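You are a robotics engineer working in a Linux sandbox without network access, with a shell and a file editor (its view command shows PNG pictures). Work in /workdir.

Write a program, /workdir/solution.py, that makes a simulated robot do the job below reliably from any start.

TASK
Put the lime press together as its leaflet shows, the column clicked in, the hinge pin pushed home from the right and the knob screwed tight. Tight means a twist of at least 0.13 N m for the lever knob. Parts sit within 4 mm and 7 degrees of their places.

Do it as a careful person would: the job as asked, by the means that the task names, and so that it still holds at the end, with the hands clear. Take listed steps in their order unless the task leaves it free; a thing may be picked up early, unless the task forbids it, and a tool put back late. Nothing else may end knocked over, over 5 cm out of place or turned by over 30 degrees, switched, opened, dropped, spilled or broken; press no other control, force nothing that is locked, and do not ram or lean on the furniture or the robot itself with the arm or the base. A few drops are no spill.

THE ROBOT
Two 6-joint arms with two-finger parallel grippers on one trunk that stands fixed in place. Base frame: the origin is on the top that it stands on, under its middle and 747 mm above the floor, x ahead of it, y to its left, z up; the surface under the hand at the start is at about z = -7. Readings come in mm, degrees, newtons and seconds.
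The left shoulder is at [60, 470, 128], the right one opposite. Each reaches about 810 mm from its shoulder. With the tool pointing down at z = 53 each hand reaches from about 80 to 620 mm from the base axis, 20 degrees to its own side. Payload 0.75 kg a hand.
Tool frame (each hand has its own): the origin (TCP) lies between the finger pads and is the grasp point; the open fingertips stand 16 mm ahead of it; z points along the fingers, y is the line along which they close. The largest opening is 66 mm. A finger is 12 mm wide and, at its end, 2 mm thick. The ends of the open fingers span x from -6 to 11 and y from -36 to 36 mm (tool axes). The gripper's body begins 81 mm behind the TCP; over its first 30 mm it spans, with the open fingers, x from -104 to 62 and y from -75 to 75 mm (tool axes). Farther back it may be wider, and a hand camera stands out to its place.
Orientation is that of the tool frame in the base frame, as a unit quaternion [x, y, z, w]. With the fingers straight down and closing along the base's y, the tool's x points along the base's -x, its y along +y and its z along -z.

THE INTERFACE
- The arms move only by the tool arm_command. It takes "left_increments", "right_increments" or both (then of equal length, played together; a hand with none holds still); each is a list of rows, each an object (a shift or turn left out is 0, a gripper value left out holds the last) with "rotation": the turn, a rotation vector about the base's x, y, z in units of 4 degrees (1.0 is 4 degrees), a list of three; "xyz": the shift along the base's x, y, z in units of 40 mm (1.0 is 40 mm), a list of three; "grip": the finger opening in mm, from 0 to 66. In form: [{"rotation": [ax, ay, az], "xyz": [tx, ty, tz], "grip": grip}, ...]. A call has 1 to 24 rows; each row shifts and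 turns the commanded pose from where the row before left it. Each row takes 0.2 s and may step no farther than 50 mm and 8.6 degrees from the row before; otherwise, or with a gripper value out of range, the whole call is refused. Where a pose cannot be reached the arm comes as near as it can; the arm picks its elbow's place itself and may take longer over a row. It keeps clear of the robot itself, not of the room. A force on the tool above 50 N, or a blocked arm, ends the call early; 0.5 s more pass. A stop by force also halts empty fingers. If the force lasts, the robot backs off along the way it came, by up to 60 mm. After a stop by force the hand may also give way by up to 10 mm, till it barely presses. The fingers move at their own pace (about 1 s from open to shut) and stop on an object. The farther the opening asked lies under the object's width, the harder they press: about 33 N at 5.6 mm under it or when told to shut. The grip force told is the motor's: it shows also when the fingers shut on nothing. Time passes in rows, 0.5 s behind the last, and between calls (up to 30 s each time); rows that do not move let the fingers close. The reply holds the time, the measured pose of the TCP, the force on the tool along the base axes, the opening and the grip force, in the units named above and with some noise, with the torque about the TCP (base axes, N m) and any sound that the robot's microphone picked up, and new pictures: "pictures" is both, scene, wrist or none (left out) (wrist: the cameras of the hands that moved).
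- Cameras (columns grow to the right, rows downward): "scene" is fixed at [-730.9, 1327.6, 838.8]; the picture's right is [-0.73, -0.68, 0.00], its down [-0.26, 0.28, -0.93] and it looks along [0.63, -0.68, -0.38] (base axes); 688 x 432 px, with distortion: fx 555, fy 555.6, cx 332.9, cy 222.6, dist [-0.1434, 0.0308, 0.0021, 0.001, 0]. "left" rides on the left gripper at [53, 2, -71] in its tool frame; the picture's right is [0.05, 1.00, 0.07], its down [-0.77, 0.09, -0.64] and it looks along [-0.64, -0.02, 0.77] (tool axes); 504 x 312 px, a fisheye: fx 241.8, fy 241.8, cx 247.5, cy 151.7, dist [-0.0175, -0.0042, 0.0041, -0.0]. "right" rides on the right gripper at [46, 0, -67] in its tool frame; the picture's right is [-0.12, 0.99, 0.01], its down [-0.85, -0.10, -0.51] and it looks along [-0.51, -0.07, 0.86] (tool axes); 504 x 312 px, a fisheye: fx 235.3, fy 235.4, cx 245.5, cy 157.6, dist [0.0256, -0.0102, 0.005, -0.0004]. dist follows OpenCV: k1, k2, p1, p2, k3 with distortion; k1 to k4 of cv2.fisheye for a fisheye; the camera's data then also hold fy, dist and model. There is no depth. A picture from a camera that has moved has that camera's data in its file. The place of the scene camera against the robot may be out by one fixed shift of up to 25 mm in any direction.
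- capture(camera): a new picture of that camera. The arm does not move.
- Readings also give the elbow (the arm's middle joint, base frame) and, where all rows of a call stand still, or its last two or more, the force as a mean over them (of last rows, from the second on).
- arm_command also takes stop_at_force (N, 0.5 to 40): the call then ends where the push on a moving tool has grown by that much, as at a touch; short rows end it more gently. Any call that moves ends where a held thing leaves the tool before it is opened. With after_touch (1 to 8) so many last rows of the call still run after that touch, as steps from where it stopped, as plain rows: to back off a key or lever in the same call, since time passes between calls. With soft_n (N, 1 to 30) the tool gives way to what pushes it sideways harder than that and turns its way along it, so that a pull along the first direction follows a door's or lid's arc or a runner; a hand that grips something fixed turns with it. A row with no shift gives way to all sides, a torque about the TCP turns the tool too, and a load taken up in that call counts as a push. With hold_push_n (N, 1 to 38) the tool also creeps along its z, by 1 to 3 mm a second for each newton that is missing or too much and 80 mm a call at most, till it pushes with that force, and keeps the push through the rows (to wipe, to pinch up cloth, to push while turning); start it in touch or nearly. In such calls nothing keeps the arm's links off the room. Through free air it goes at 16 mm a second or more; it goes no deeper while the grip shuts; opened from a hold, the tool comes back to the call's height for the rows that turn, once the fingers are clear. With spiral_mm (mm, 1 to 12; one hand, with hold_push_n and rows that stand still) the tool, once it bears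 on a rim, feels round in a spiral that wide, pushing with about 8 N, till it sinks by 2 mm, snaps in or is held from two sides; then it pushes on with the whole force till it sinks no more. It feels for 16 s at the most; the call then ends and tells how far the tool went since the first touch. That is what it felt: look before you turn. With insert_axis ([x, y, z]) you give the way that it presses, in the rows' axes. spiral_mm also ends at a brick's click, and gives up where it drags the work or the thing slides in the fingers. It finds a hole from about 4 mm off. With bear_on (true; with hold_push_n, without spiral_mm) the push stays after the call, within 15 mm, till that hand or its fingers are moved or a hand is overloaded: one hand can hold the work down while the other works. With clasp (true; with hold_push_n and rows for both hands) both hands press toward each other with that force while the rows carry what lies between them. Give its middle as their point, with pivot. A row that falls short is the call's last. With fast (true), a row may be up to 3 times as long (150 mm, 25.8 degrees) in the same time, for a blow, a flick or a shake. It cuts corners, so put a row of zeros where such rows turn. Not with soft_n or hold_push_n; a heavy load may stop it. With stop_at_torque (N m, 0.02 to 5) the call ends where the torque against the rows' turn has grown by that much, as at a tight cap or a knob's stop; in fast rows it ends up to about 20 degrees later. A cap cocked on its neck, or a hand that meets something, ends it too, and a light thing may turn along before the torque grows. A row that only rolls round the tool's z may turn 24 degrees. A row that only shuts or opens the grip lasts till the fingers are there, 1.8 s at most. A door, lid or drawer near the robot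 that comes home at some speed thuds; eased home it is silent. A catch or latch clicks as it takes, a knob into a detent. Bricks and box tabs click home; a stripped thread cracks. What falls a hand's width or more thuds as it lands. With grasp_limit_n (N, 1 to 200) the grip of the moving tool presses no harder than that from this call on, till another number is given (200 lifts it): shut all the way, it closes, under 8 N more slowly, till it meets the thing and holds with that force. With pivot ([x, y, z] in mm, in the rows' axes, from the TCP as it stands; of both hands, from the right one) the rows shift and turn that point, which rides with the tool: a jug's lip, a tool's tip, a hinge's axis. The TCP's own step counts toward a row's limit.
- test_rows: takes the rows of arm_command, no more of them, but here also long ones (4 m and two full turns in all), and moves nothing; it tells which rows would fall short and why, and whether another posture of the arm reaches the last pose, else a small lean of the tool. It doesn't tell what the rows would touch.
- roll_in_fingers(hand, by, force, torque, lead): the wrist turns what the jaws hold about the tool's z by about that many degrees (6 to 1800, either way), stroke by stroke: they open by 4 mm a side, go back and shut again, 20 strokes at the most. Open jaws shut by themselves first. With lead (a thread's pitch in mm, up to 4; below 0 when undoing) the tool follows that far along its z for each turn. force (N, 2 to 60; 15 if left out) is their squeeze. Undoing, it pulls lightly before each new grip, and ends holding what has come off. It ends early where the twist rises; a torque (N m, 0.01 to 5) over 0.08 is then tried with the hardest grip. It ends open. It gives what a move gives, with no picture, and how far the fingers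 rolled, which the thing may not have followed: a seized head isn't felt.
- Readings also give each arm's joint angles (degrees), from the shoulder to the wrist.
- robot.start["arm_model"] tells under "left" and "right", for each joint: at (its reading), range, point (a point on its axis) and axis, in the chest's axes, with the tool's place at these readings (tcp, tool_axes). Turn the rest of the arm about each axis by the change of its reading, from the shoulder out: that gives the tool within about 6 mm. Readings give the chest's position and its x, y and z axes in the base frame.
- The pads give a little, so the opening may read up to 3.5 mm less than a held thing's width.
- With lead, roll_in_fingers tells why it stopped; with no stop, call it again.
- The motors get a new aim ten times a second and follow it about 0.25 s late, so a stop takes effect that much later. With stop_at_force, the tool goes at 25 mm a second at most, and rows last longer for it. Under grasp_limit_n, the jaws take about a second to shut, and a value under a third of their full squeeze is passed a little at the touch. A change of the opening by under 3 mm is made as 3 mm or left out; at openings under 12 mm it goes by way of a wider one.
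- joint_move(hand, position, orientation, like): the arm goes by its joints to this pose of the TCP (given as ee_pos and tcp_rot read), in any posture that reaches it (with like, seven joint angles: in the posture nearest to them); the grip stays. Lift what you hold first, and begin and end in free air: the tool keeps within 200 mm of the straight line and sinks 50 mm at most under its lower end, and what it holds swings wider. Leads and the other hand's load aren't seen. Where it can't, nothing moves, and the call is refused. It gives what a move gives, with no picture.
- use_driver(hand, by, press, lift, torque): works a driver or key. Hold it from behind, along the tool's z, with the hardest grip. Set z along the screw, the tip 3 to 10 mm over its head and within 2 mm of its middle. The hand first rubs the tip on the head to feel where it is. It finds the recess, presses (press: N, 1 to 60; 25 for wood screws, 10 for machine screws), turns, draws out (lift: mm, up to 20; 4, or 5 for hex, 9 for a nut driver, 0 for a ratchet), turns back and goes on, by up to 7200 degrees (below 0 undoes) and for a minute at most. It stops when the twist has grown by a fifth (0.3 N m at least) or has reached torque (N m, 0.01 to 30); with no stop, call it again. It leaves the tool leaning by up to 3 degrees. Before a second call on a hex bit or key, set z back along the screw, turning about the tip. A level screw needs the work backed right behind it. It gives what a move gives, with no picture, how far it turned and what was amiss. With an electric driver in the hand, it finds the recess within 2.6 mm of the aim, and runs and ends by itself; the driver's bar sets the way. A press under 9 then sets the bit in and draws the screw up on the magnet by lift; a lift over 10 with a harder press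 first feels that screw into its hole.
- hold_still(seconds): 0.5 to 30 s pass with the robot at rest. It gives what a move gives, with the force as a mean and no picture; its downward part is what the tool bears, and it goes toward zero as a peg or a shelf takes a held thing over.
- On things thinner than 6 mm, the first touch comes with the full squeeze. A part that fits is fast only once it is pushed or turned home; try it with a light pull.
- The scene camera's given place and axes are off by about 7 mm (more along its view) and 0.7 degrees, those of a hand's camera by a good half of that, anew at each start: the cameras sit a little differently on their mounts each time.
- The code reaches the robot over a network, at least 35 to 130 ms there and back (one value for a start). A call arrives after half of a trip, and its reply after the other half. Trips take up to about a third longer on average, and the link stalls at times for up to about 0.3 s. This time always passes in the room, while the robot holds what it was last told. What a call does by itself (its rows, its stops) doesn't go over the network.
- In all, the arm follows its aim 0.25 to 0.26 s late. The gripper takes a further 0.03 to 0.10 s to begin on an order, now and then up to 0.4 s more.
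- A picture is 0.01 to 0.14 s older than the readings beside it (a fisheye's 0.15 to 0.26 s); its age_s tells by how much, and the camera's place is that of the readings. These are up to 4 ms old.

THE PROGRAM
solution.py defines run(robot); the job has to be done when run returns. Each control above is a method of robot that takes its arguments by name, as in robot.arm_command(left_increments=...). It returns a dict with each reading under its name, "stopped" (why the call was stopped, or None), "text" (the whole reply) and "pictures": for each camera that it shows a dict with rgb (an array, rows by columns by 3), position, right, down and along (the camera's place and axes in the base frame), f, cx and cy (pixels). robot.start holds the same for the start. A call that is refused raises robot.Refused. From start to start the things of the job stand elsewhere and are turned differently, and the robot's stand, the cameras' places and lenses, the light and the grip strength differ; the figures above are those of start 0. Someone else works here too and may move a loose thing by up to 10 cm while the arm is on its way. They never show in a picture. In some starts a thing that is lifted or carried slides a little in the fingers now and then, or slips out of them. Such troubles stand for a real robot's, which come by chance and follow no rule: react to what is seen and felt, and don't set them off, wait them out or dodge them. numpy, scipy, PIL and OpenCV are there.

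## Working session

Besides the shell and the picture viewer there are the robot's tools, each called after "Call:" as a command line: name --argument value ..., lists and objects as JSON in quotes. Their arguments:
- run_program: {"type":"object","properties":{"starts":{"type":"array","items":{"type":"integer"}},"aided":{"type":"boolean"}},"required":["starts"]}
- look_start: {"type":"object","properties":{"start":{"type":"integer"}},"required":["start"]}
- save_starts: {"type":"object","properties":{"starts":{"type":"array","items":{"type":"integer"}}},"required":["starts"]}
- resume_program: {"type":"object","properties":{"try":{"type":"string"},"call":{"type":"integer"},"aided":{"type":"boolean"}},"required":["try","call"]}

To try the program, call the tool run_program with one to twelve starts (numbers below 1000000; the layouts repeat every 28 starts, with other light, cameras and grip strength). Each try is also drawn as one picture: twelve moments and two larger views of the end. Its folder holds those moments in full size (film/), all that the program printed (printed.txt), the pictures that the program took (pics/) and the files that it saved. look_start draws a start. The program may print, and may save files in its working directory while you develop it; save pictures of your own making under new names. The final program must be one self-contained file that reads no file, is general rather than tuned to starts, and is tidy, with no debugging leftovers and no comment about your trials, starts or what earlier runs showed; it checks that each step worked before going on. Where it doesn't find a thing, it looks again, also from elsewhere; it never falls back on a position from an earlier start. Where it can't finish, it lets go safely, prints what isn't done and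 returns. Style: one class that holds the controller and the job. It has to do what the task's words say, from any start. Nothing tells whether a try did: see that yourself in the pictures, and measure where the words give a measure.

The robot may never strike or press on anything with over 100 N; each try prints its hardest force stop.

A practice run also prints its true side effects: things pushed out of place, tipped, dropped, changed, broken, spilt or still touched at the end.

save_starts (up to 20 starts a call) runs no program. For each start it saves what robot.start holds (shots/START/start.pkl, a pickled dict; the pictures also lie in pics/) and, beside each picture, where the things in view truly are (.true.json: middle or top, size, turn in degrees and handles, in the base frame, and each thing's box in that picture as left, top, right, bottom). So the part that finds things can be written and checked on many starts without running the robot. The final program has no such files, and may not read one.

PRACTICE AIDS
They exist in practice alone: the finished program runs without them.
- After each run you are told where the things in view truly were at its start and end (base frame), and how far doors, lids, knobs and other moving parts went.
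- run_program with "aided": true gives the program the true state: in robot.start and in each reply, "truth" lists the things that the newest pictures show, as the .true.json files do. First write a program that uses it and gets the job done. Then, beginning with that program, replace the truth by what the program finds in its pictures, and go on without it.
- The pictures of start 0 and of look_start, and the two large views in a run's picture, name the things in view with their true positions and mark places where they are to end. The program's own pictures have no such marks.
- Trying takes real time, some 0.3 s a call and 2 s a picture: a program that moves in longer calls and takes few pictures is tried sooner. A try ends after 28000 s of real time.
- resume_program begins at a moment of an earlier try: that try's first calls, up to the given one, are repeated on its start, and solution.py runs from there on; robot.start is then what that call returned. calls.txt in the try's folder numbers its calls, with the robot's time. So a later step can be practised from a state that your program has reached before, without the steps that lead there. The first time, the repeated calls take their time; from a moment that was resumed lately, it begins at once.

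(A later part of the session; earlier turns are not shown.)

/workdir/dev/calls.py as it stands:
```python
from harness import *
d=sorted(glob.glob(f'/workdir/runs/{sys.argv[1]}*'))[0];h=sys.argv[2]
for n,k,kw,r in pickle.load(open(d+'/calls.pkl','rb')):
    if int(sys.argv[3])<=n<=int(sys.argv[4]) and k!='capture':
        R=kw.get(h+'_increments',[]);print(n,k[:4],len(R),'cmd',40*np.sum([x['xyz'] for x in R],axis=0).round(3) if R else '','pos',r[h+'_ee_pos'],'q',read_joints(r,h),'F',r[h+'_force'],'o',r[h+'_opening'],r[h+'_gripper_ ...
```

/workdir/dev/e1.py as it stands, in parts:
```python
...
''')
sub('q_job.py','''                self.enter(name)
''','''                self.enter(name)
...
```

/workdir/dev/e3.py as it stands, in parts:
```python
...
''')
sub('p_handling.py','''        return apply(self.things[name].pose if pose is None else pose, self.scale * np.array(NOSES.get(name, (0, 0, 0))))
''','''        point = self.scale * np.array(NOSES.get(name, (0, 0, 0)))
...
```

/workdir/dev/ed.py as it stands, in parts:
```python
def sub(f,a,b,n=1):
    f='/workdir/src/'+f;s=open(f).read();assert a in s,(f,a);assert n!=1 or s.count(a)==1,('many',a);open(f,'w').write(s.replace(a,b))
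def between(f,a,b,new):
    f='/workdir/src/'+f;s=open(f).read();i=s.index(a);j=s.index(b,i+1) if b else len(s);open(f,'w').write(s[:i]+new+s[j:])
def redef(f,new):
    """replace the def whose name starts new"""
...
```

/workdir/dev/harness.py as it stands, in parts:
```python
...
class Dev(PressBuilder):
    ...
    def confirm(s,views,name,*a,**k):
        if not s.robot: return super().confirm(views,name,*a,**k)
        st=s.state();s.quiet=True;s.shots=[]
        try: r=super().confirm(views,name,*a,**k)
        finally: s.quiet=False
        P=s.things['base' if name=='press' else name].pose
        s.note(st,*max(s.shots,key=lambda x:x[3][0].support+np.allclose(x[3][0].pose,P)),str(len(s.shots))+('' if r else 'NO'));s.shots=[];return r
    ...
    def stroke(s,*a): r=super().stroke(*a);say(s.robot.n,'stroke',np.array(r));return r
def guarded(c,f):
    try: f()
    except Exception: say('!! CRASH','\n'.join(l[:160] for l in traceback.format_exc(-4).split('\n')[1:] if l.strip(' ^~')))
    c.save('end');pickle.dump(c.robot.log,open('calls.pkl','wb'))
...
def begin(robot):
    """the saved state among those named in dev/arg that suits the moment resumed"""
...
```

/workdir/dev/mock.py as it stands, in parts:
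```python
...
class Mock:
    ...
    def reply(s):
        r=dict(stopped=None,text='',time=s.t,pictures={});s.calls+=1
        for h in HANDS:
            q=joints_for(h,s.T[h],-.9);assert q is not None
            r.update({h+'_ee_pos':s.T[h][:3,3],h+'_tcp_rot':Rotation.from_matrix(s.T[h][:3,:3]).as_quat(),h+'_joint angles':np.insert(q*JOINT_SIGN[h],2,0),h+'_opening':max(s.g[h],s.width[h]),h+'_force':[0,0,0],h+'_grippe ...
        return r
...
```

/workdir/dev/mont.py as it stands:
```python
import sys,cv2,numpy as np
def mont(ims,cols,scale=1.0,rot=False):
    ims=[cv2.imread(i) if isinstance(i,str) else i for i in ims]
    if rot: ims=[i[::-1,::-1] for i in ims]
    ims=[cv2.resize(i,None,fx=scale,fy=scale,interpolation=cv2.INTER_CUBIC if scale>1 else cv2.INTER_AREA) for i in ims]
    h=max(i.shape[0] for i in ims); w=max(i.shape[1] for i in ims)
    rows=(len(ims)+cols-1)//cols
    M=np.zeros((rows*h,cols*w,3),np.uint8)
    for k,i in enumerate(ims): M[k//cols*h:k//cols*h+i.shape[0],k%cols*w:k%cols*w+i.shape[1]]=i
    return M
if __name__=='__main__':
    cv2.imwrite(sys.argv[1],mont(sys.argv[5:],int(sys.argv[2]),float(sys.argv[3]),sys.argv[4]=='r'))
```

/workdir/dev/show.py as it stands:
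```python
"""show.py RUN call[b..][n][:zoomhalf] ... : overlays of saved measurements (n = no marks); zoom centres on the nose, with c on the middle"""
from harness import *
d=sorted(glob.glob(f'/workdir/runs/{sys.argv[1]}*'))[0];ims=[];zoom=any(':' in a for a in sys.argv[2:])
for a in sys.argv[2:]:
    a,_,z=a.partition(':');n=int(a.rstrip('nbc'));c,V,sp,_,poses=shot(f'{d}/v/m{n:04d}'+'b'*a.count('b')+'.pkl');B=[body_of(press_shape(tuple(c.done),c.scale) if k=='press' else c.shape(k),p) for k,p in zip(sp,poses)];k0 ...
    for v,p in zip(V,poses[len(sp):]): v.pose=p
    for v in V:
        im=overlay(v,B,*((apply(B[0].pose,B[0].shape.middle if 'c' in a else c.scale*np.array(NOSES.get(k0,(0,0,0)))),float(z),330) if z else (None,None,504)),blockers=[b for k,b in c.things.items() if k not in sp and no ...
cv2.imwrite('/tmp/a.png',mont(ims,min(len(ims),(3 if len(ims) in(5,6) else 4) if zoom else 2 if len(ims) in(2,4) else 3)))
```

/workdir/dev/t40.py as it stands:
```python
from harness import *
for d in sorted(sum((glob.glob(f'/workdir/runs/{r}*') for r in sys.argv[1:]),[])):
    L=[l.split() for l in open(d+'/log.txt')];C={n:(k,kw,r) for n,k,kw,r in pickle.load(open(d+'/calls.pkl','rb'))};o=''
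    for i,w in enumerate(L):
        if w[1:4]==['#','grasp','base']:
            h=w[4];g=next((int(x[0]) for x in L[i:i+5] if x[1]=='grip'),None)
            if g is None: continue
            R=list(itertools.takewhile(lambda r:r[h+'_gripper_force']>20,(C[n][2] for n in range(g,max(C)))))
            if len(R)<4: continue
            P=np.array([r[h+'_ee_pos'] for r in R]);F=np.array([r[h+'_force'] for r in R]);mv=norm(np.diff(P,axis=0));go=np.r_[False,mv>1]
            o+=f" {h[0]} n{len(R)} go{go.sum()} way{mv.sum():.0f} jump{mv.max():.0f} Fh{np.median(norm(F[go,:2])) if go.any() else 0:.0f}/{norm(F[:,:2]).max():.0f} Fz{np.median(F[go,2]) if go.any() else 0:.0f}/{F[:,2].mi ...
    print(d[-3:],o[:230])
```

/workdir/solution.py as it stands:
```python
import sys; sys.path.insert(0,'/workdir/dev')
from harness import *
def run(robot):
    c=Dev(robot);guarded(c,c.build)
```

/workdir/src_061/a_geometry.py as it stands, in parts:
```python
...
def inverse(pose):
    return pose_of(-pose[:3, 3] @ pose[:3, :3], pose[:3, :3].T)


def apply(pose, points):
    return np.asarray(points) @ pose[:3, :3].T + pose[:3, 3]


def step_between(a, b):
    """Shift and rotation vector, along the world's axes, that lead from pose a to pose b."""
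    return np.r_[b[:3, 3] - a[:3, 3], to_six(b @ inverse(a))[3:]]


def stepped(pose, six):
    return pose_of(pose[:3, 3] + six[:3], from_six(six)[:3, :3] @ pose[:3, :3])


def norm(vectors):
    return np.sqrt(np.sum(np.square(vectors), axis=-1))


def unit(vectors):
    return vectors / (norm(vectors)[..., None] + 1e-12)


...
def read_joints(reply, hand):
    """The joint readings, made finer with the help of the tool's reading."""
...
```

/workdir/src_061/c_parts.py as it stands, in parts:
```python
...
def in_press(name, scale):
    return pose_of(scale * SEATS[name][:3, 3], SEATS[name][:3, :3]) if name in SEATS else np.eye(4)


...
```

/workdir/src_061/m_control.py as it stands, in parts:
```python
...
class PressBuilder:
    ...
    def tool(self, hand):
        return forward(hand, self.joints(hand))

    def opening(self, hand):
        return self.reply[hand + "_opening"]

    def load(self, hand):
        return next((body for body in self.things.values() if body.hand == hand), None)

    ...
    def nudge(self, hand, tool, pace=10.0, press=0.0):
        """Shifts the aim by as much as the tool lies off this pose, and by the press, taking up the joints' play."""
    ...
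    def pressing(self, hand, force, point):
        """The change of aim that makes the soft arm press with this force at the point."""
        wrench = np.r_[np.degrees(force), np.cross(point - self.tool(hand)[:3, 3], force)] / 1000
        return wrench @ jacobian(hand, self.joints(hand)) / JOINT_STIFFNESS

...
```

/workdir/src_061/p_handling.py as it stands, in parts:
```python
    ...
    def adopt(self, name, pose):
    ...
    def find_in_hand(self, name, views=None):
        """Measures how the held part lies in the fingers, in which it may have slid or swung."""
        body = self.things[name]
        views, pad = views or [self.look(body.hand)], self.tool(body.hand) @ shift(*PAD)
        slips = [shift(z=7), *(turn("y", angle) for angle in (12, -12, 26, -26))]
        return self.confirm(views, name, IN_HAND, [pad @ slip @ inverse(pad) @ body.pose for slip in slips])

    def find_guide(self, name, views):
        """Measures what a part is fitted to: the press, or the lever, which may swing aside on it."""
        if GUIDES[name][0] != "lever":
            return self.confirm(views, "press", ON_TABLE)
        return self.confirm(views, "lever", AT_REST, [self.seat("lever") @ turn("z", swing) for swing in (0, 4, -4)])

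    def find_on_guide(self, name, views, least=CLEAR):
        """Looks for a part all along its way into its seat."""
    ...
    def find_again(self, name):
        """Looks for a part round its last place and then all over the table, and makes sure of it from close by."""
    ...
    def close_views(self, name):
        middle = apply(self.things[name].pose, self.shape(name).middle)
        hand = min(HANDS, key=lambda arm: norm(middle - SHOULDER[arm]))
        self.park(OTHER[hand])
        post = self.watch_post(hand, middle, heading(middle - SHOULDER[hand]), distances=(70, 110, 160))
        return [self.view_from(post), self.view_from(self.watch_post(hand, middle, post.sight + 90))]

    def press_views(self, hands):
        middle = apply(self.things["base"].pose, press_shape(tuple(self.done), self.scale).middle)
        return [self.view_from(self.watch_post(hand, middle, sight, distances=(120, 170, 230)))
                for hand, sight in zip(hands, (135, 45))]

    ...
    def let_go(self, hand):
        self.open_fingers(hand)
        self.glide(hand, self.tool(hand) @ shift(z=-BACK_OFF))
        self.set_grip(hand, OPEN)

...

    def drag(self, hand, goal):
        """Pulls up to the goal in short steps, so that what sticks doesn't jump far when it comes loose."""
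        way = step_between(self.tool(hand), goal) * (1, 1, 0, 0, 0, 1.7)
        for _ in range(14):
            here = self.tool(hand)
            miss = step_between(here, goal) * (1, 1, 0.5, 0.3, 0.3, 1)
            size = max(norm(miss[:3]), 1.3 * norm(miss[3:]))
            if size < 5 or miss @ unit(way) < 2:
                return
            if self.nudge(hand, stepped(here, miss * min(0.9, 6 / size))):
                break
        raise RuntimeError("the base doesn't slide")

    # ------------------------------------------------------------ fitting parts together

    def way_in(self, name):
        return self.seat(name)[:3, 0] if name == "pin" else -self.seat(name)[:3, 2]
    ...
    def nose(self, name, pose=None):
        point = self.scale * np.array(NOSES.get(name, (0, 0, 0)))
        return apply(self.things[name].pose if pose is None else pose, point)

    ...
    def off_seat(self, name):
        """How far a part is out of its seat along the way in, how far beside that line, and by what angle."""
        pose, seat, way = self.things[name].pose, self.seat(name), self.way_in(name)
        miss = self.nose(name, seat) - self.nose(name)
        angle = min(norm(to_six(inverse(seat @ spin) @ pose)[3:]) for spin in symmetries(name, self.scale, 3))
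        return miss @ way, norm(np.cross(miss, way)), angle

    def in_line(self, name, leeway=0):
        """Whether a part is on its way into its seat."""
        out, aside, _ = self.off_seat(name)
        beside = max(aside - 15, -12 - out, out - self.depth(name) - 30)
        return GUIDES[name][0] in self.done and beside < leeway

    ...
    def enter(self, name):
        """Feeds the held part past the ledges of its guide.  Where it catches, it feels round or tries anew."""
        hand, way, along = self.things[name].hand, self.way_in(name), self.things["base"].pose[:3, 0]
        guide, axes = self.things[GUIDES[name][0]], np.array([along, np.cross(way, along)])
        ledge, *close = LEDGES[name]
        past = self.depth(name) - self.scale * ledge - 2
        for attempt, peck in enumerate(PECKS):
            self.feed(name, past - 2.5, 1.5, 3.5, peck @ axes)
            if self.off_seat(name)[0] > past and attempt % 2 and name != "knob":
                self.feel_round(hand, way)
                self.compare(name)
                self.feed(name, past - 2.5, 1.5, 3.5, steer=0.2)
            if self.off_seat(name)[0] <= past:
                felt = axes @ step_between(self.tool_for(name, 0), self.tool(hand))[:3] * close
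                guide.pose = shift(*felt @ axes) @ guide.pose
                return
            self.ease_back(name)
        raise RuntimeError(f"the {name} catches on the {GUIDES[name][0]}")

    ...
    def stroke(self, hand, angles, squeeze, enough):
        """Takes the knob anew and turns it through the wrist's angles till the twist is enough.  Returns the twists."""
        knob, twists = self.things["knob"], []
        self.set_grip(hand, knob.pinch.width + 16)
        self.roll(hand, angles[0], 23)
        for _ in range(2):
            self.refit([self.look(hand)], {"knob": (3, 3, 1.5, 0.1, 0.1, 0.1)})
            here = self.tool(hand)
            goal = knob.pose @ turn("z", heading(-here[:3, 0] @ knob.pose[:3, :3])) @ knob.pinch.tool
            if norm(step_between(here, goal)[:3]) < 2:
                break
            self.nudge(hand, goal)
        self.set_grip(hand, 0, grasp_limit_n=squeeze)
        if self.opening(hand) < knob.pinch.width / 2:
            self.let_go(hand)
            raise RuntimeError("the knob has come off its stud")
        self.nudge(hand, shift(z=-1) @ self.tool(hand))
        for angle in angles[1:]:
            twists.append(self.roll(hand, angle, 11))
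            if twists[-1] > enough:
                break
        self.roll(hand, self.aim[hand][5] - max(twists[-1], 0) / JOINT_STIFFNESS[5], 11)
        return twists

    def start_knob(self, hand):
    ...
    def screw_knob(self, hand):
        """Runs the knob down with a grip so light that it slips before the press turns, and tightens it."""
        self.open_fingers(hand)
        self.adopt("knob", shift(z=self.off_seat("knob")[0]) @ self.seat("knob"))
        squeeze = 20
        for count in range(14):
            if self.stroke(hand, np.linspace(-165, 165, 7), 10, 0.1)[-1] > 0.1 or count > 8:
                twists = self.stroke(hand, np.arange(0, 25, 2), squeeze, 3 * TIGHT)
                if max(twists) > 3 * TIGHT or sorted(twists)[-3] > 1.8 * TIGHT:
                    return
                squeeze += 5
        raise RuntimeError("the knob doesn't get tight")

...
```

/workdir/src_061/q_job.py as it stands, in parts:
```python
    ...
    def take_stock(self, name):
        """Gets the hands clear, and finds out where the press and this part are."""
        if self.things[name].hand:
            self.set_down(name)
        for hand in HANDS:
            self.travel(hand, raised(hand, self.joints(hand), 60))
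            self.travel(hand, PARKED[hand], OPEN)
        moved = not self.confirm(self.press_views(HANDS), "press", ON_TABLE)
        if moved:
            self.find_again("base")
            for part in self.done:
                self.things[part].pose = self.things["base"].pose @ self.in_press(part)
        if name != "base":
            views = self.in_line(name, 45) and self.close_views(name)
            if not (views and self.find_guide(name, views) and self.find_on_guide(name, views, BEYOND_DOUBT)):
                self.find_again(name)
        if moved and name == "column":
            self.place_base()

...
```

```bash
cd /workdir/dev && cat moves.py; N=30 python moves.py 062_start91 base knob; python - <<'EOF'
from harness import *
for n,k,kw,r in pickle.load(open('/workdir/runs/062_start91/calls.pkl','rb')):
    h='right'
    if 939<=n<=993 and k!='capture' and not 955<n<964:
        R=kw.get(h+'_increments',[]);print(n,len(R),r[h+'_ee_pos'],read_joints(r,h)[5],'F',r[h+'_force'],r[h+'_torque'][2],'o',r[h+'_opening'],r[h+'_gripper_force'],(r['stopped'] or '')[:20])
EOF
```

```text
"""moves.py RUNPREFIX name... : true changes of things"""
from harness import *
for d in sorted(glob.glob(f'/workdir/runs/{sys.argv[1]}*')):
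    if not os.path.exists(d+'/calls.pkl'): continue
    last={};out={}
    for n,k,kw,r in pickle.load(open(d+'/calls.pkl','rb')):
        for t in r.get('truth') or []:
            m=NAMES.get(t['name'],t['name'])
            if m in sys.argv[2:]:
                v=np.array([*t['centre'],t.get('yaw',0)])
                if m not in last or np.abs(wrap(v-last[m]))[:3].max()>.9 or (m in('rack','base') and abs(wrap(v-last[m])[3])>.9): out.setdefault(m,[]).append(f'{n}:'+','.join(f'{x:.0f}' for x in v));last[m]=v
    print(os.path.basename(d),*[f'{m} '+' '.join(o[:int(os.environ.get("N",7))])+' |' for m,o in out.items()])
062_start91 base 5:349,-47,39,-98 99:311,-56,39,2 802:312,-56,39,1 984:324,-86,39,-19 1004:316,-42,39,-42 1018:315,-42,39,-42 | knob 5:165,-12,10,-137 812:163,-15,45,-137 815:314,-151,263,-164 825:316,-154,255,-164 851:316,-154,243,35 867:318,-154,242,65 880:319,-154,240,97 896:321,-154,240,129 909:322,-154,238,160 925:324,-154,237,-171 938:324,-153,236,-141 949:321,-154,235,1 971:319,-154,235,-21 984:284,-177,235,-48 1004:244,-109,235,-67 1025:247,-111,235,-66 1223:249,-115,235,-65 |
939 3 [322.7, -159.2, 251.1] -164.32474322721225 F [1.0, 1.3, 2.0] -0.01 o 31.7 9.3 
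940 1 [322.8, -159.2, 251.1] -164.39118783644034 F [1.3, 1.7, 2.3] 0.01 o 31.7 9.0 
941 6 [322.6, -158.7, 251.1] -109.89805529558289 F [1.3, 0.3, 0.0] 0.04 o 31.7 8.2 
942 6 [321.2, -158.8, 251.0] -55.06487378574057 F [-1.6, -0.9, -0.8] 0.03 o 31.7 9.4 
943 6 [321.9, -159.0, 251.2] 0.02500639156027515 F [1.8, 1.9, 2.2] 0.03 o 31.7 8.7 
944 6 [323.1, -159.2, 251.0] 54.615893015649476 F [0.6, 1.8, 3.0] 0.12 o 31.7 8.8 
945 1 [323.1, -159.2, 251.0] 54.65785367510153 F [1.3, 0.6, 1.8] 0.06 o 31.7 8.7 
946 3 [323.2, -158.9, 251.0] 54.690009216495746 F [2.0, 1.7, 1.9] 0.02 o 47.5 0.0 
947 3 [323.1, -158.9, 251.0] 1.0195020232066614 F [-1.3, -0.8, -1.0] 0.0 o 47.5 0.0 
948 0 [323.1, -158.9, 251.0] 0.956193223653013 F [-0.7, -1.0, -0.8] -0.01 o 47.5 0.0 
950 1 [320.9, -157.8, 250.6] 0.9220796732383574 F [5.6, 5.5, 2.7] 0.03 o 47.5 0.1 
951 0 [320.9, -157.9, 250.6] 0.9192947297420296 F [5.6, 5.5, 2.3] 0.03 o 47.5 0.1 
953 3 [320.7, -158.8, 250.4] 1.1058254720763712 F [4.4, 6.4, 3.3] 0.01 o 31.7 17.1 
954 1 [320.4, -159.0, 250.3] 1.2106125265899854 F [6.0, 5.9, 3.7] 0.01 o 31.7 18.1 
955 1 [320.3, -159.0, 250.3] 1.8329731577229909 F [3.1, 1.6, 1.6] 0.1 o 31.7 17.5 
964 1 [319.7, -158.7, 250.5] 19.19388178298129 F [3.5, 2.3, 2.5] 0.23 o 31.7 17.8 
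965 1 [319.6, -158.7, 250.5] 20.70958940330936 F [4.1, 2.3, 2.8] 0.17 o 31.7 17.8 
966 1 [319.6, -158.7, 250.5] 22.746522008432045 F [4.0, 3.0, 3.2] 0.19 o 31.7 17.4 
967 1 [319.6, -158.7, 250.5] 22.80987003870333 F [1.9, 2.0, 0.3] 0.13 o 31.7 18.2 
968 3 [319.2, -158.2, 250.4] 23.041645561960294 F [2.6, 3.7, 0.3] 0.02 o 47.5 0.0 
969 9 [319.4, -158.5, 250.0] -163.85495001042716 F [3.9, 4.6, 3.1] -0.03 o 47.5 0.0 
970 0 [319.4, -158.5, 250.0] -164.0108609374626 F [3.3, 5.0, 2.2] 0.01 o 47.5 0.1 
972 3 [319.6, -158.6, 250.0] -164.2885301327806 F [2.8, 3.4, 0.5] 0.03 o 31.9 9.2 
973 1 [319.6, -158.6, 250.0] -164.29039784828524 F [5.4, 5.2, 3.0] -0.04 o 31.9 9.4 
974 5 [321.4, -163.0, 249.9] -109.5637149002588 F [0.1, -1.7, -0.3] 0.04 o 25.0 9.2 stopped in row 5 (ri
975 5 [330.9, -174.2, 249.8] -76.67872837124844 F [0.3, -2.4, -1.1] -0.01 o 0.0 0.3 stopped in row 4 (ri
976 7 [329.4, -176.0, 250.5] -0.3004669241307199 F [-4.6, -3.2, -4.1] 0.04 o 0.0 0.0 
977 6 [331.6, -179.0, 251.1] 54.204130012522796 F [-4.5, -8.3, -3.3] 0.06 o 0.0 0.1 
978 6 [332.7, -182.3, 252.1] 109.23513257024159 F [-5.3, -9.0, -1.1] 0.02 o 0.0 0.1 
979 6 [332.5, -181.8, 252.1] 163.53601746947479 F [-3.4, -7.6, 0.9] 0.07 o 0.0 0.1 
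980 1 [333.9, -181.6, 251.9] 163.80452806550738 F [-1.8, -7.3, 1.6] 0.03 o 0.0 0.1 
981 3 [344.5, -192.1, 252.7] 162.93098443460048 F [2.2, -9.0, 6.0] 0.16 o 47.3 0.1 
982 15 [329.6, -173.6, 246.0] -165.18619144492936 F [-2.3, -1.9, -3.8] -0.01 o 48.2 0.0 
983 0 [329.8, -173.6, 246.5] -165.48507765838784 F [-1.6, -2.3, -3.6] -0.05 o 48.2 0.0 
985 2 [321.3, -161.6, 248.0] -163.98931709240114 F [5.8, 5.6, 2.5] 0.0 o 48.2 0.1 
986 0 [321.0, -161.3, 248.0] -163.98572078801644 F [4.5, 5.5, 3.3] 0.03 o 48.2 0.0 
988 1 [319.5, -164.3, 250.2] -164.0872948921216 F [4.8, 4.7, 3.6] 0.01 o 48.2 0.1 
989 3 [321.0, -165.8, 250.3] -164.29212649499075 F [2.7, 2.7, -0.2] 0.02 o 0.0 25.8 
990 1 [319.4, -165.3, 252.5] -164.76643737509468 F [-3.0, -2.9, -3.1] 0.0 o 0.0 25.8 
991 3 [319.3, -165.3, 253.4] -164.77676791154857 F [-4.0, -3.1, -3.4] 0.02 o 7.9 0.1 
992 4 [321.3, -166.5, 296.5] -164.7930047239486 F [-4.2, -5.0, -3.9] -0.03 o 7.9 0.0 
993 3 [321.7, -166.9, 296.9] -164.78467036623508 F [-2.6, -2.6, -1.3] 0.02 o 66.0 0.2 
```

```bash
cd /workdir/dev && python mont.py /tmp/a.png 3 1 r $(for n in 938 949 952 971 984 987; do echo ../runs/062_start91/v/$n.png; done)
```

```text
(no output)
```

View /tmp/a.png

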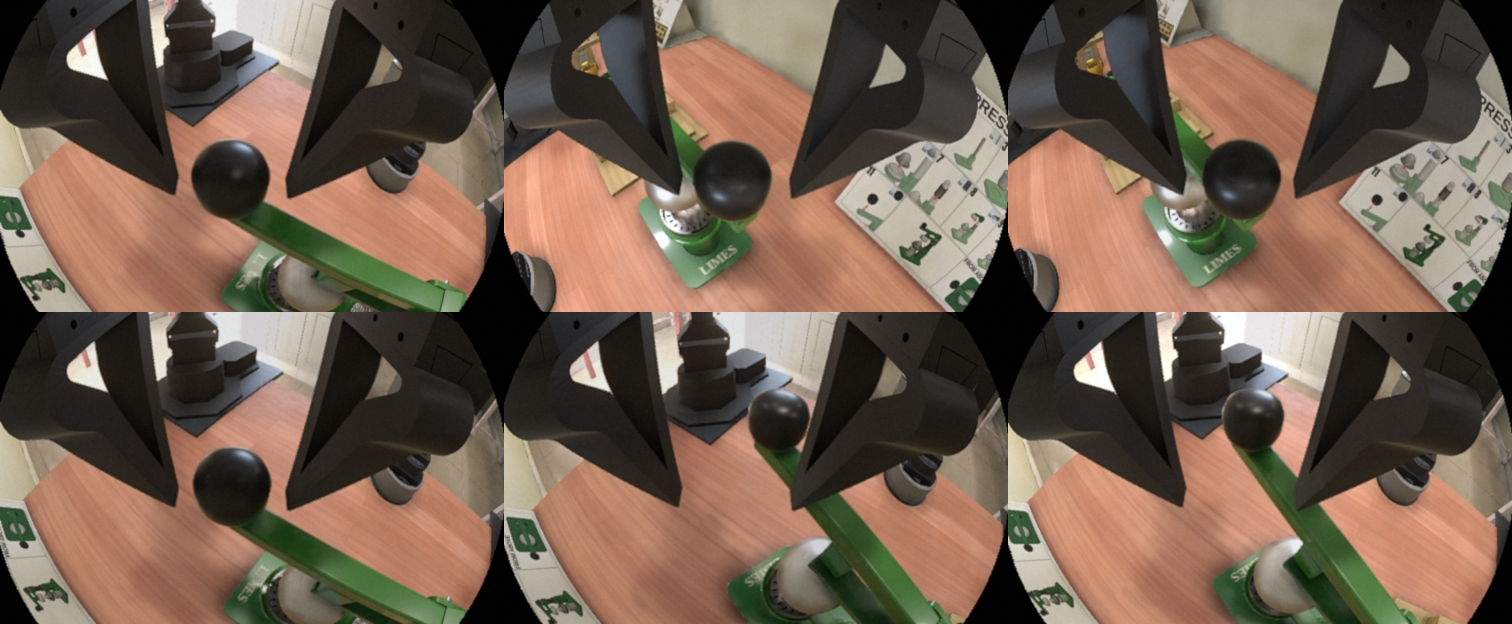

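```bash
cd /workdir/dev && for d in ../runs/059* ../runs/060* ../runs/062*; do r=$(basename $d); H=2000 ./lg $r | grep -B100 -m1 -E "fitted knob|knob is off|come off its" | grep stroke | tail -2 | sed 's/stroke//' | tr '\n' ' ' | sed "s/^/${r: -2}: /;s/$/\n/"; done; N=40 python moves.py 062_start94 head; python calls.py 062_start94 right 606 661 | awk 'NR%1==0' | sed 's/q \[[^]]*\]//' | cut -c1-110
```

```text
30: 1197  [.04 .01 .02 .17] 1216  [.19 .19 .25 .17 .24 .25 .28 .34 .39 .32 .25 .27] 
31: 1104  [.02 .23] 1117  [.15 .35 .41] 
33: 1063  [.03 .02 .05 .02 -.02 .39] 1075  [.21 .46] 
34: 965  [.02 .03 .02 .06 .07 .12] 980  [.06 .29 .34 .4] 
35: 1042  [-.01 0 .06 .05 .24] 1054  [.27 .41] 
36: 1193  [.04 .14] 1207  [.15 .36 .5] 
38: 1038  [.03 .04 .17] 1055  [.23 .19 .23 .2 .15 .2 .24 .35 .16 .44] 
41: 1111  [.05 .03 .19] 1121  [.19 .32 .51] 
43: 1002  [.12] 1024  [.19 .18 .25 .28 .2 .23 .3 .3 .33 .33 .33 .29] 
44: 1568  [.05 .02 .21] 1591  [.25 .23 .24 .29 .28 .25 .34 .32 .22 .16 .16 .25] 
45: 1268  [.01 .25] 1278  [.2 .33 .46] 
46: 1259  [.02 .02 .02 .09 .22] 1282  [.21 .23 .23 .23 .23 .25 .24 .31 .37 .29 .28 .21] 
85: 1037  [0 .03 .14] 1054  [.18 .18 .19 .16 .24 .27 .26 .28 .32 .44] 
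86: 1079  [.04 0 .01 .08 .14] 1101  [.21 .25 .26 .24 .24 .28 .3 .34 .3 .25 .09 .14] 
87: 1081  [.02 .2] 1103  [.27 .27 .22 .36 .37 .17 .26 .26 .23 .24 .22 .22] 
88: 1082  [.03 .01 -.01 .06 .16] 1092  [.21 .32 .41] 
89: 1057  [.04 .02 .02 .1 .05 .2] 1079  [.1 .16 .2 .18 .2 .2 .22 .27 .28 .32 .25 .26] 
90: 1040  [.02 .01 0 0 .39] 1053  [.28 .45] 
91: 967  [.1 .07 .12 .12 .13 .14 .16 .17 .19 .22 .17 .19] 980  [.04 -.02 .03 .05 .02 .07] 
92: 1095  [.06 .22] 1109  [.21 .28 .49] 
93: 991  [.02 .02 .03 .02 .02 .25] 1014  [.24 .29 .35 .28 .28 .25 .27 .16 .22 .18 .25 .34] 
95: 963  [.04 .05 .07 .16] 982  [.2 .13 .12 .22 .13 .17 .25 .32 .36 .32 .31 .32] 
062_start94 head 5:341,-390,9,127 587:339,-390,48,128 591:261,-88,232,-132 601:261,-92,223,-133 625:261,-92,215,-132 662:262,-91,190,-132 679:253,-82,133,-138 |
607 arm_ 1 cmd [ 2.28  2.04 -6.56] pos [257.9, -86.1, 240.7]  F [-3.5, -5.9, -5.8] o 16.3 32.9 
608 arm_ 1 cmd [ 3.2   2.48 -1.32] pos [260.0, -84.2, 238.8]  F [-3.7, -5.0, -4.1] o 16.3 33.3 
609 arm_ 1 cmd [-2.52 -3.16  5.04] pos [260.8, -82.6, 238.2]  F [5.0, 6.5, 1.8] o 16.3 32.6 
610 arm_ 1 cmd [-1.08 -1.92 -0.52] pos [259.4, -83.8, 237.1]  F [3.9, 7.4, 0.4] o 16.3 33.0 
611 arm_ 1 cmd [ 1.12 -1.12 -1.76] pos [259.8, -85.2, 235.1]  F [5.0, 6.5, 0.9] o 16.3 32.7 
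612 arm_ 1 cmd [  0.64   2.92 -10.48] pos [260.3, -85.5, 235.0]  F [0.8, 1.1, 1.0] o 16.3 32.8 
613 arm_ 1 cmd [-1.08  1.64 -2.4 ] pos [259.4, -84.0, 232.6]  F [-0.3, -2.2, -1.2] o 16.3 32.9 
614 arm_ 1 cmd [ 0.16 -1.52  3.08] pos [259.3, -84.0, 232.5]  F [2.2, 2.7, 1.5] o 16.3 32.9 
615 arm_ 1 cmd [ 0.24 -0.96  1.36] pos [258.7, -84.4, 229.5]  F [1.2, 3.3, 1.5] o 16.3 33.2 
616 arm_ 1 cmd [ 1.   -0.04 -0.84] pos [259.2, -84.0, 228.9]  F [2.0, 3.7, 0.9] o 16.3 33.2 
617 arm_ 1 cmd [ 0.8  -0.64 -0.72] pos [259.4, -84.0, 228.7]  F [1.7, 4.2, 3.7] o 16.3 32.9 
618 arm_ 1 cmd [ 0.68 -0.28 -1.96] pos [258.7, -84.6, 228.6]  F [1.5, 4.0, 4.5] o 16.3 32.9 
619 arm_ 1 cmd [ 2.56  2.68 -7.92] pos [259.6, -83.4, 228.6]  F [-2.8, -0.9, 4.9] o 16.3 33.1 
620 arm_ 1 cmd [-5.68 -0.08  9.36] pos [259.0, -84.0, 228.4]  F [-0.3, -0.6, -2.6] o 16.3 32.8 
621 arm_ 1 cmd [0.16 0.2  2.76] pos [258.7, -84.3, 228.4]  F [-1.5, -2.2, -6.0] o 16.3 32.7 
622 arm_ 1 cmd [-0.   -0.16  3.2 ] pos [258.9, -84.4, 232.9]  F [-1.8, -3.0, -5.2] o 16.3 33.0 
623 arm_ 1 cmd [0.16 0.28 0.56] pos [258.1, -84.6, 234.8]  F [-3.4, -4.2, -5.7] o 16.3 33.0 
624 hold 0 cmd  pos [258.1, -84.7, 234.9]  F [-3.3, -3.9, -5.5] o 16.3 33.4 
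626 arm_ 0 cmd  pos [258.1, -84.6, 234.9]  F [-3.4, -3.2, -6.1] o 16.3 33.7 
627 hold 0 cmd  pos [258.1, -84.6, 234.9]  F [-2.8, -4.1, -6.1] o 16.3 33.0 
629 arm_ 0 cmd  pos [258.1, -84.6, 234.9]  F [-2.2, -3.7, -5.0] o 16.3 33.0 
630 hold 0 cmd  pos [258.1, -84.6, 234.9]  F [-2.0, -4.1, -6.0] o 16.3 32.9 
632 arm_ 1 cmd [ 1.88  1.48 -5.16] pos [258.6, -83.6, 233.6]  F [-2.4, -4.3, -4.2] o 16.3 33.2 
633 arm_ 1 cmd [ 0.88 -0.88 -3.28] pos [258.9, -83.1, 233.5]  F [-2.0, -2.3, -0.5] o 16.3 32.6 
634 arm_ 1 cmd [ 1.12 -1.04 -1.64] pos [259.5, -83.6, 232.5]  F [-0.8, 0.1, 3.2] o 16.3 32.5 
635 arm_ 1 cmd [ 0.72 -0.6  -1.64] pos [259.7, -83.8, 230.2]  F [-1.1, -0.6, 3.6] o 16.3 32.8 
636 arm_ 1 cmd [ 0.12 -0.04 -1.56] pos [259.6, -83.8, 230.1]  F [-1.6, -0.6, 2.4] o 16.3 32.7 
637 arm_ 1 cmd [ 0.16 -0.08 -1.56] pos [259.6, -84.3, 228.6]  F [-1.5, -0.1, 3.5] o 16.3 33.2 
638 arm_ 1 cmd [ 0.04  0.2  -1.52] pos [259.4, -84.3, 228.3]  F [-2.0, -0.1, 5.4] o 16.3 33.3 
639 arm_ 1 cmd [-0.16  0.48 -1.28] pos [259.3, -83.6, 227.0]  F [-0.8, 0.9, 9.7] o 16.3 32.9 
640 arm_ 1 cmd [ 0.52 -0.32 -1.52] pos [259.3, -83.6, 226.8]  F [-2.6, -2.0, 5.5] o 16.3 33.1 
641 arm_ 1 cmd [ 0.68 -0.48 -1.56] pos [258.9, -83.7, 226.5]  F [-2.1, 0.9, 9.7] o 16.3 33.1 
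642 arm_ 1 cmd [ 1.12 -0.52 -1.6 ] pos [258.7, -83.5, 225.8]  F [-2.3, 1.2, 9.9] o 16.3 32.9 
643 arm_ 1 cmd [ 1.2  -0.72 -1.6 ] pos [258.5, -83.0, 224.3]  F [-2.7, 0.7, 10.8] o 16.3 32.6 
644 arm_ 1 cmd [ 1.2  -1.   -1.56] pos [258.8, -83.5, 218.8]  F [-3.2, 2.5, 2.2] o 16.3 32.6 
645 arm_ 1 cmd [ 0.4  -1.4   3.64] pos [258.8, -83.4, 218.8]  F [-1.0, 4.4, 7.8] o 16.3 32.7 
646 arm_ 1 cmd [ 1.08 -0.44 -2.24] pos [258.9, -83.4, 218.8]  F [-0.4, 4.6, 10.0] o 16.3 33.0 
647 arm_ 1 cmd [ 1.04 -0.32 -2.88] pos [258.9, -83.3, 218.8]  F [-2.1, 3.0, 11.1] o 16.3 33.3 
648 arm_ 1 cmd [-0.48  0.84 -8.44] pos [258.4, -82.9, 217.1]  F [-3.8, 1.2, 13.6] o 16.5 32.7 
649 arm_ 1 cmd [-0.04  0.04 -6.12] pos [256.8, -81.7, 213.2]  F [-3.4, 0.7, 14.9] o 16.5 32.6 
650 arm_ 1 cmd [ 0.4  -0.4  -6.12] pos [256.2, -81.2, 212.0]  F [-6.4, -1.3, 19.5] o 16.3 32.5 
651 arm_ 1 cmd [0.8  0.32 0.28] pos [256.0, -80.9, 207.1]  F [-7.9, -1.4, 10.7] o 16.5 33.6 
652 arm_ 1 cmd [ 0.92 -1.16 -4.52] pos [256.6, -81.4, 200.3]  F [-4.3, 1.7, 13.0] o 16.3 33.4 
653 arm_ 1 cmd [-1.04 -1.44  7.36] pos [256.3, -81.8, 198.9]  F [-1.3, 6.6, 9.8] o 16.1 32.9 
654 arm_ 1 cmd [ 0.52 -0.24 -1.92] pos [257.5, -82.9, 198.7]  F [-1.9, 7.0, 11.3] o 16.3 32.7 
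655 arm_ 1 cmd [  1.32   0.92 -11.2 ] pos [257.8, -83.0, 197.9]  F [-6.6, -0.3, 16.2] o 16.3 33.1 
656 arm_ 3 cmd [-14.52   7.52  21.48] pos [254.5, -80.2, 197.8]  F [1.9, 4.8, 0.4] o 16.3 33.3 
657 arm_ 1 cmd [-0.   -0.08  4.72] pos [253.5, -81.4, 198.3]  F [-1.5, 0.5, -7.3] o 16.1 32.9 
658 arm_ 1 cmd [0.32 0.12 4.  ] pos [253.6, -81.1, 199.9]  F [-0.3, 1.6, -6.6] o 16.1 32.7 
659 arm_ 1 cmd [0.24 0.04 3.8 ] pos [253.9, -81.1, 201.2]  F [-0.6, 3.7, -6.1] o 16.1 33.2 
660 arm_ 1 cmd [-0.    0.36  2.84] pos [255.4, -80.6, 205.3]  F [-0.9, 0.7, -6.4] o 16.1 32.9 
661 hold 0 cmd  pos [255.5, -80.6, 205.4]  F [-1.6, 0.9, -5.4] o 16.1 32.9 
```

```bash
cd /workdir/dev && python show.py 062_start94 631 668
```

```text
(no output)
```

View /tmp/a.png

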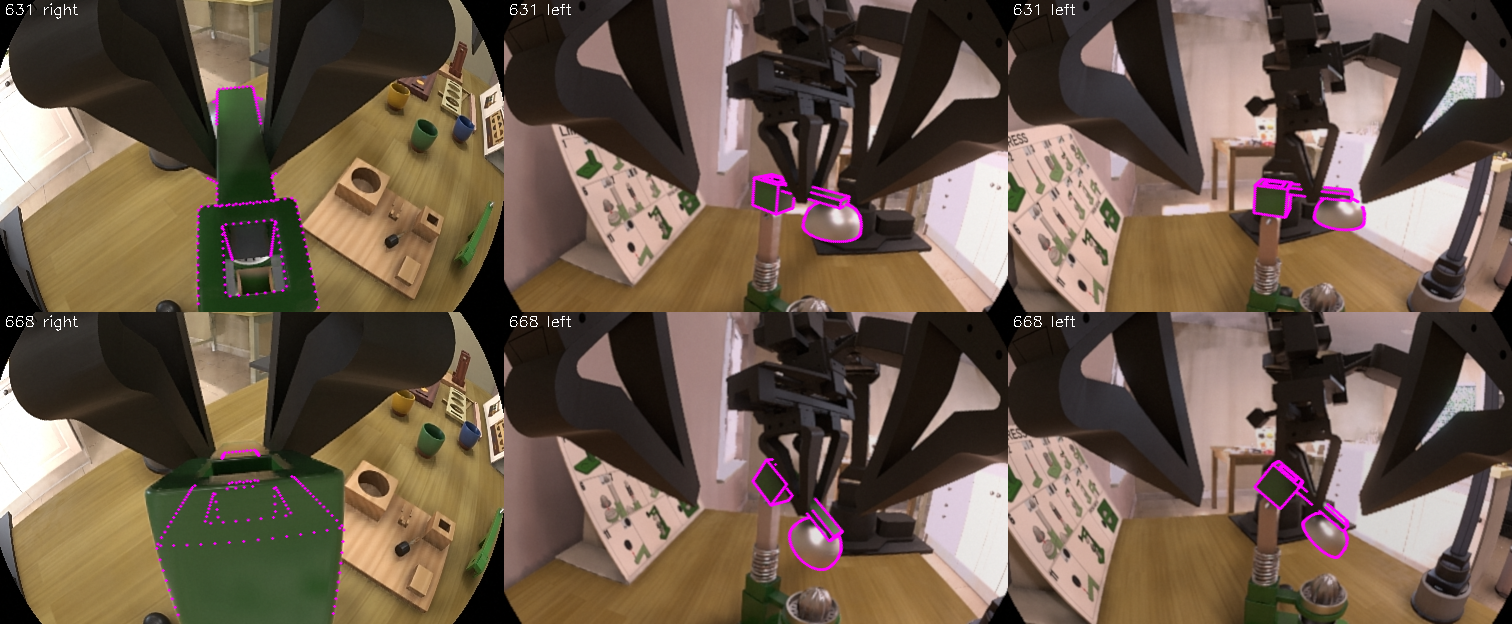

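```bash
cd /workdir/dev && for d in ../runs/059* ../runs/060* ../runs/062*; do echo -n "${d: -2}:"; awk '/Trying again/{f=1} f&&/ press s/{match($0,/press s0\.[0-9]+/);printf " %s",substr($0,RSTART+9,2);f=0}' $d/log.txt; echo -n " | "; done; cat rest.py
```

```text
28: 66 18 60 60 60 60 60 | 30: 62 61 | 31: 64 63 | 33: 57 | 34: | 35: | 36: 54 | 38: | 41: 63 | 43: | 44: 70 62 63 64 62 60 | 45: 68 65 59 59 59 57 58 56 57 | 46: 61 60 60 59 | 47: 70 70 73 70 70 | 48: 70 67 56 56 58 56 56 57 | 49: 67 66 67 66 66 | 50: 69 65 63 61 61 58 58 57 59 58 | 51: 57 57 58 57 58 57 57 56 57 | 52: 65 70 63 60 60 60 61 61 | 53: 68 63 62 61 61 61 61 61 | 84: 68 68 69 68 68 | 85: 60 | 86: | 87: | 88: | 89: 53 | 90: 70 | 91: 41 17 62 61 63 | 92: | 93: | 94: 58 59 59 59 59 | 95: | import sys; sys.path.insert(0,'/workdir/dev')
from harness import *
def run(robot):
    c=begin(robot)
    def f():
        for n in SEATS:
            if n not in c.done: c.persist(n,c.fit_part,n)
        c.clear_hands()
    guarded(c,f)
```

```bash
cd /workdir/dev && cat > e4.py <<'EOF'
from ed import *
redef('p_handling.py','''
    def drag(self, hand, goal):
        """Pulls up to the goal in short steps, so that what sticks doesn't jump far, and then bears some of it."""
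        way, last = step_between(self.tool(hand), goal) * (1, 1, 0, 0, 0, 1.7), np.inf
        for _ in range(14):
            here = self.tool(hand)
            miss = step_between(here, goal) * (1, 1, 0.5, 0.3, 0.3, 1)
            size = max(norm(miss[:3]), 1.3 * norm(miss[3:]))
            if size < 5 or miss @ unit(way) < 2:
                return
            ease, last = (size > last - 1) * np.clip(self.reply[hand + "_force"][2] + 7, 0, 4), size
            if self.nudge(hand, stepped(here, miss * min(0.9, 6 / size)),
                          press=self.pressing(hand, ease * UP, apply(here, PAD))):
                break
        raise RuntimeError("the base doesn't slide")
''')
sub('p_handling.py','''        if self.opening(hand) < knob.pinch.width / 2:
            self.let_go(hand)
            raise RuntimeError("the knob has come off its stud")
''','''        knob.hand, place = hand, knob.pose
        self.adopt("knob", place)
''')
sub('p_handling.py','''JOINT_STIFFNESS[5], 11)
''','''JOINT_STIFFNESS[5], 11)
        knob.hand, knob.pose = None, place
''')
between('p_handling.py','        squeeze = 20\n','        raise RuntimeError("the knob doesn','''        snug, squeeze = False, 20
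        for count in range(14):
            if snug or self.stroke(hand, [-165, *np.linspace(-155, 165, 10)], 10, 0.1)[-1] > 0.1 or count > 8:
                twists = self.stroke(hand, np.arange(0, 25, 2), squeeze, 3 * TIGHT)
                if max(twists) > 3 * TIGHT or sorted(twists)[-3] > 1.8 * TIGHT:
                    return
                snug, squeeze = np.mean(twists[-5:]) > 0.1, squeeze + 5
''')
sub('p_handling.py','(12, -12, 26, -26)','(12, -12, 25, -25, 38, -38)')
sub('p_handling.py','''    def find_guide(self, name, views):
''','''    def has_given_way(self, name):
        """Whether the held part has swung or slid in the fingers since it was last measured."""
        before = self.things[name].pose
        self.find_in_hand(name)
        if norm(self.nose(name) - self.nose(name, before)) > 3:
            return True
        self.adopt(name, before)
        return False

    def find_guide(self, name, views):
''')
sub('p_handling.py','''            if self.off_seat(name)[0] <= past:
''','''            if self.off_seat(name)[0] <= past and not self.has_given_way(name):
''')
between('q_job.py','        moved = not self.confirm','        if moved and name','''        body, base = self.things[name], self.things["base"]
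        near, on_press = name != "base" and self.in_line(name, 45), inverse(base.pose) @ body.pose
        moved = not self.confirm(self.press_views(HANDS), "press", ON_TABLE, least=BEYOND_DOUBT)
        if moved:
            self.find_again("base")
            for part in self.done:
                self.things[part].pose = base.pose @ self.in_press(part)
        if near:
            body.pose = base.pose @ on_press
            views = self.close_views(name)
            near = self.find_guide(name, views) and self.find_on_guide(name, views, BEYOND_DOUBT)
        if name != "base" and not near:
            self.find_again(name)
''')
EOF
PYTHONPATH=. python e4.py; cat > base.py <<'EOF'
import sys; sys.path.insert(0,'/workdir/dev')
from harness import *
def run(robot):
    c=begin(robot);guarded(c,c.place_base)
EOF
cp base.py ../solution.py; echo '062_start84/state_survey.pkl' > arg; grep -h "== survey" ../runs/062_start84/log.txt; ls ../runs/062_start94 ../runs/062_start91 | grep -E "head|knob"
```

```text
== survey call 54 t 88.0 cpu 46
state_head_534.pkl
state_head_lined_567.pkl
state_head_taken_548.pkl
state_knob_798.pkl
state_knob_lined_830.pkl
state_knob_taken_812.pkl
state_head_573.pkl
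state_head_lined_606.pkl
state_head_taken_587.pkl
```

Call:
resume_program --try "062_start84" --call 54 --aided true

```text
start 84: the program ran to its end; ended at 161 s after 47 calls; force stops 0; side effects: the hand isn't clear of press base; picture: runs/063_start84/film.png
truly, at the start (base frame, mm): lime press base middle [247.0, -92.0, 38.0], turned -75.0 degrees; steel juice cup middle [512.0, -79.0, 19.0], turned 71.0 degrees; funnel holder middle [301.0, -384.0, 6.0], turned -107.0 degrees; press funnel middle [502.0, 65.0, 12.0], turned -128.0 degrees; strainer cone middle [376.0, -2.0, 11.0], turned -55.0 degrees; return spring middle [328.0, -288.0, 16.0], turned 102.0 degrees; press head middle [474.0, -242.0, 9.0], turned -104.0 degrees; press lever middle [638.0, 182.0, 18.0], turned 17.0 degrees; hinge pin middle [355.0, 202.0, 12.0], turned 65.0 degrees; press column middle [451.0, 203.0, 90.0], turned 75.0 degrees; lever knob middle [209.0, 163.0, 8.0], turned -103.0 degrees; press parts rack middle [369.0, 181.0, 13.0], turned -105.0 degrees; lime press leaflet middle [664.0, -245.0, 131.0], turned -89.0 degrees; green clay cup middle [352.0, 447.0, 18.0], turned -132.0 degrees
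truly, at the end (base frame, mm): lime press base middle [170.0, -9.0, 38.0], turned -40.0 degrees; steel juice cup middle [512.0, -79.0, 19.0], turned 71.0 degrees; funnel holder middle [301.0, -384.0, 6.0], turned -107.0 degrees; press funnel middle [502.0, 65.0, 12.0], turned -128.0 degrees; strainer cone middle [376.0, -2.0, 11.0], turned -55.0 degrees; return spring middle [328.0, -288.0, 16.0], turned 102.0 degrees; press head middle [474.0, -242.0, 9.0], turned -104.0 degrees; press lever middle [638.0, 182.0, 18.0], turned 17.0 degrees; hinge pin middle [355.0, 202.0, 12.0], turned 65.0 degrees; press column middle [451.0, 203.0, 90.0], turned 75.0 degrees; lever knob middle [209.0, 163.0, 8.0], turned -103.0 degrees; press parts rack middle [369.0, 181.0, 13.0], turned -105.0 degrees; green clay cup middle [352.0, 447.0, 18.0], turned -132.0 degrees; yellow clay cup middle [305.0, 555.0, 18.0], turned -98.0 degrees; blue clay cup middle [386.0, 574.0, 18.0], turned -68.0 degrees
```

```bash
cd /workdir/dev && ./lg 063; python t40.py 063; python calls.py 063 right 64 85 | sed 's/q \[[^]]*\]//' | cut -c1-110
```

```text
from 062_start84/state_survey.pkl .28
site [203.5 31.16] -134.41 [] 8 24.49
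54 # grasp base right c0.0 [-2 0 68 -180 0 0]
57 m1 base s0.70/221 [.3 .1 2.3 0 .1 -.2]
62 adv .4 n4 [-.2 0 -.4] r0.2 F [1 1 2]
63 grip 37.7 33.2
101 m1 press s0.70/213 [6.3 -2.9 2.4 -.1 0 6.3]
== end call 101 t 160.9 cpu 28
t84  r n34 go21 way158 jump22 Fh15/27 Fz-8/-14..5 dz0.0..3.0|
64 arm_ 1 cmd [-3.68  5.16  2.36] pos [303.7, -80.8, 63.2]  F [-0.8, -6.8, -1.7] o 37.7 32.8 
65 arm_ 1 cmd [-3.12  6.52 14.04] pos [303.6, -81.2, 63.4]  F [0.6, -6.5, -13.7] o 37.7 32.9 
66 arm_ 1 cmd [-4.96  3.52 -8.96] pos [303.5, -81.1, 63.6]  F [-1.8, -13.3, -5.7] o 37.7 33.3 
67 arm_ 1 cmd [-4.32  4.72  1.08] pos [303.4, -80.6, 64.1]  F [-0.1, -15.8, -3.8] o 37.7 33.0 
68 arm_ 1 cmd [-2.92  7.2  13.16] pos [303.4, -76.5, 64.5]  F [5.5, -9.0, -12.5] o 37.7 32.6 
69 arm_ 1 cmd [-6.56 -0.76 -2.16] pos [303.6, -75.3, 64.2]  F [11.1, -0.8, -10.0] o 37.7 33.4 
70 arm_ 1 cmd [-5.56  0.16 -0.56] pos [303.6, -75.4, 64.2]  F [14.4, -0.3, -9.7] o 37.7 33.3 
71 arm_ 1 cmd [-5.56  0.16 -0.56] pos [303.2, -76.3, 63.4]  F [17.3, 0.4, -6.3] o 37.7 33.1 
72 arm_ 1 cmd [-5.12  1.24  0.6 ] pos [301.0, -77.5, 63.3]  F [18.5, 3.3, -4.7] o 37.9 33.3 
73 arm_ 1 cmd [-4.72  3.72 -7.28] pos [300.9, -77.5, 63.4]  F [13.1, -12.5, -7.0] o 37.9 33.5 
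74 arm_ 1 cmd [-4.84  3.52 -0.32] pos [296.5, -75.1, 64.9]  F [11.1, -12.2, -8.0] o 37.9 32.7 
75 arm_ 1 cmd [-4.16  4.28 -0.52] pos [286.5, -67.1, 64.2]  F [10.5, -8.2, -8.1] o 37.9 33.2 
76 arm_ 1 cmd [-3.84  4.64 -0.16] pos [282.3, -61.4, 64.0]  F [10.8, -13.3, -7.9] o 37.9 33.2 
77 arm_ 1 cmd [-2.76  3.92 -0.28] pos [282.1, -60.8, 64.6]  F [6.5, -18.2, -4.3] o 37.9 32.6 
78 arm_ 1 cmd [-4.32  4.2  -0.24] pos [282.1, -60.9, 64.6]  F [5.9, -23.7, -1.9] o 37.9 32.9 
79 arm_ 1 cmd [-3.84  5.64  4.2 ] pos [280.8, -56.6, 64.8]  F [8.3, -15.4, -10.2] o 38.2 32.9 
80 arm_ 1 cmd [-4.88  3.72 -0.44] pos [267.6, -44.3, 64.7]  F [10.1, -10.1, -9.2] o 38.6 33.5 
81 arm_ 1 cmd [-4.2   4.   -0.32] pos [263.4, -39.7, 64.4]  F [5.9, -14.6, -9.2] o 38.4 33.5 
82 arm_ 2 cmd [-3.08  4.48 -0.44] pos [263.1, -35.1, 64.3]  F [9.9, -11.0, -7.8] o 38.4 33.1 
83 arm_ 1 cmd [-4.56  3.84 -0.16] pos [254.1, -25.1, 66.2]  F [10.2, -3.4, -7.9] o 38.6 32.9 
84 arm_ 1 cmd [-4.28  4.2  -0.52] pos [247.9, -21.4, 64.3]  F [7.0, -9.3, -10.6] o 38.4 32.2 
85 arm_ 2 cmd [-2.6   5.16 -0.28] pos [247.7, -20.5, 64.9]  F [5.5, -11.8, -9.1] o 38.4 33.4 
```

```bash
cd /workdir/dev && cp rest.py ../solution.py; echo '062_start94/state_head_573.pkl 062_start91/state_knob_798.pkl' > arg
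```

```text
(no output)
```

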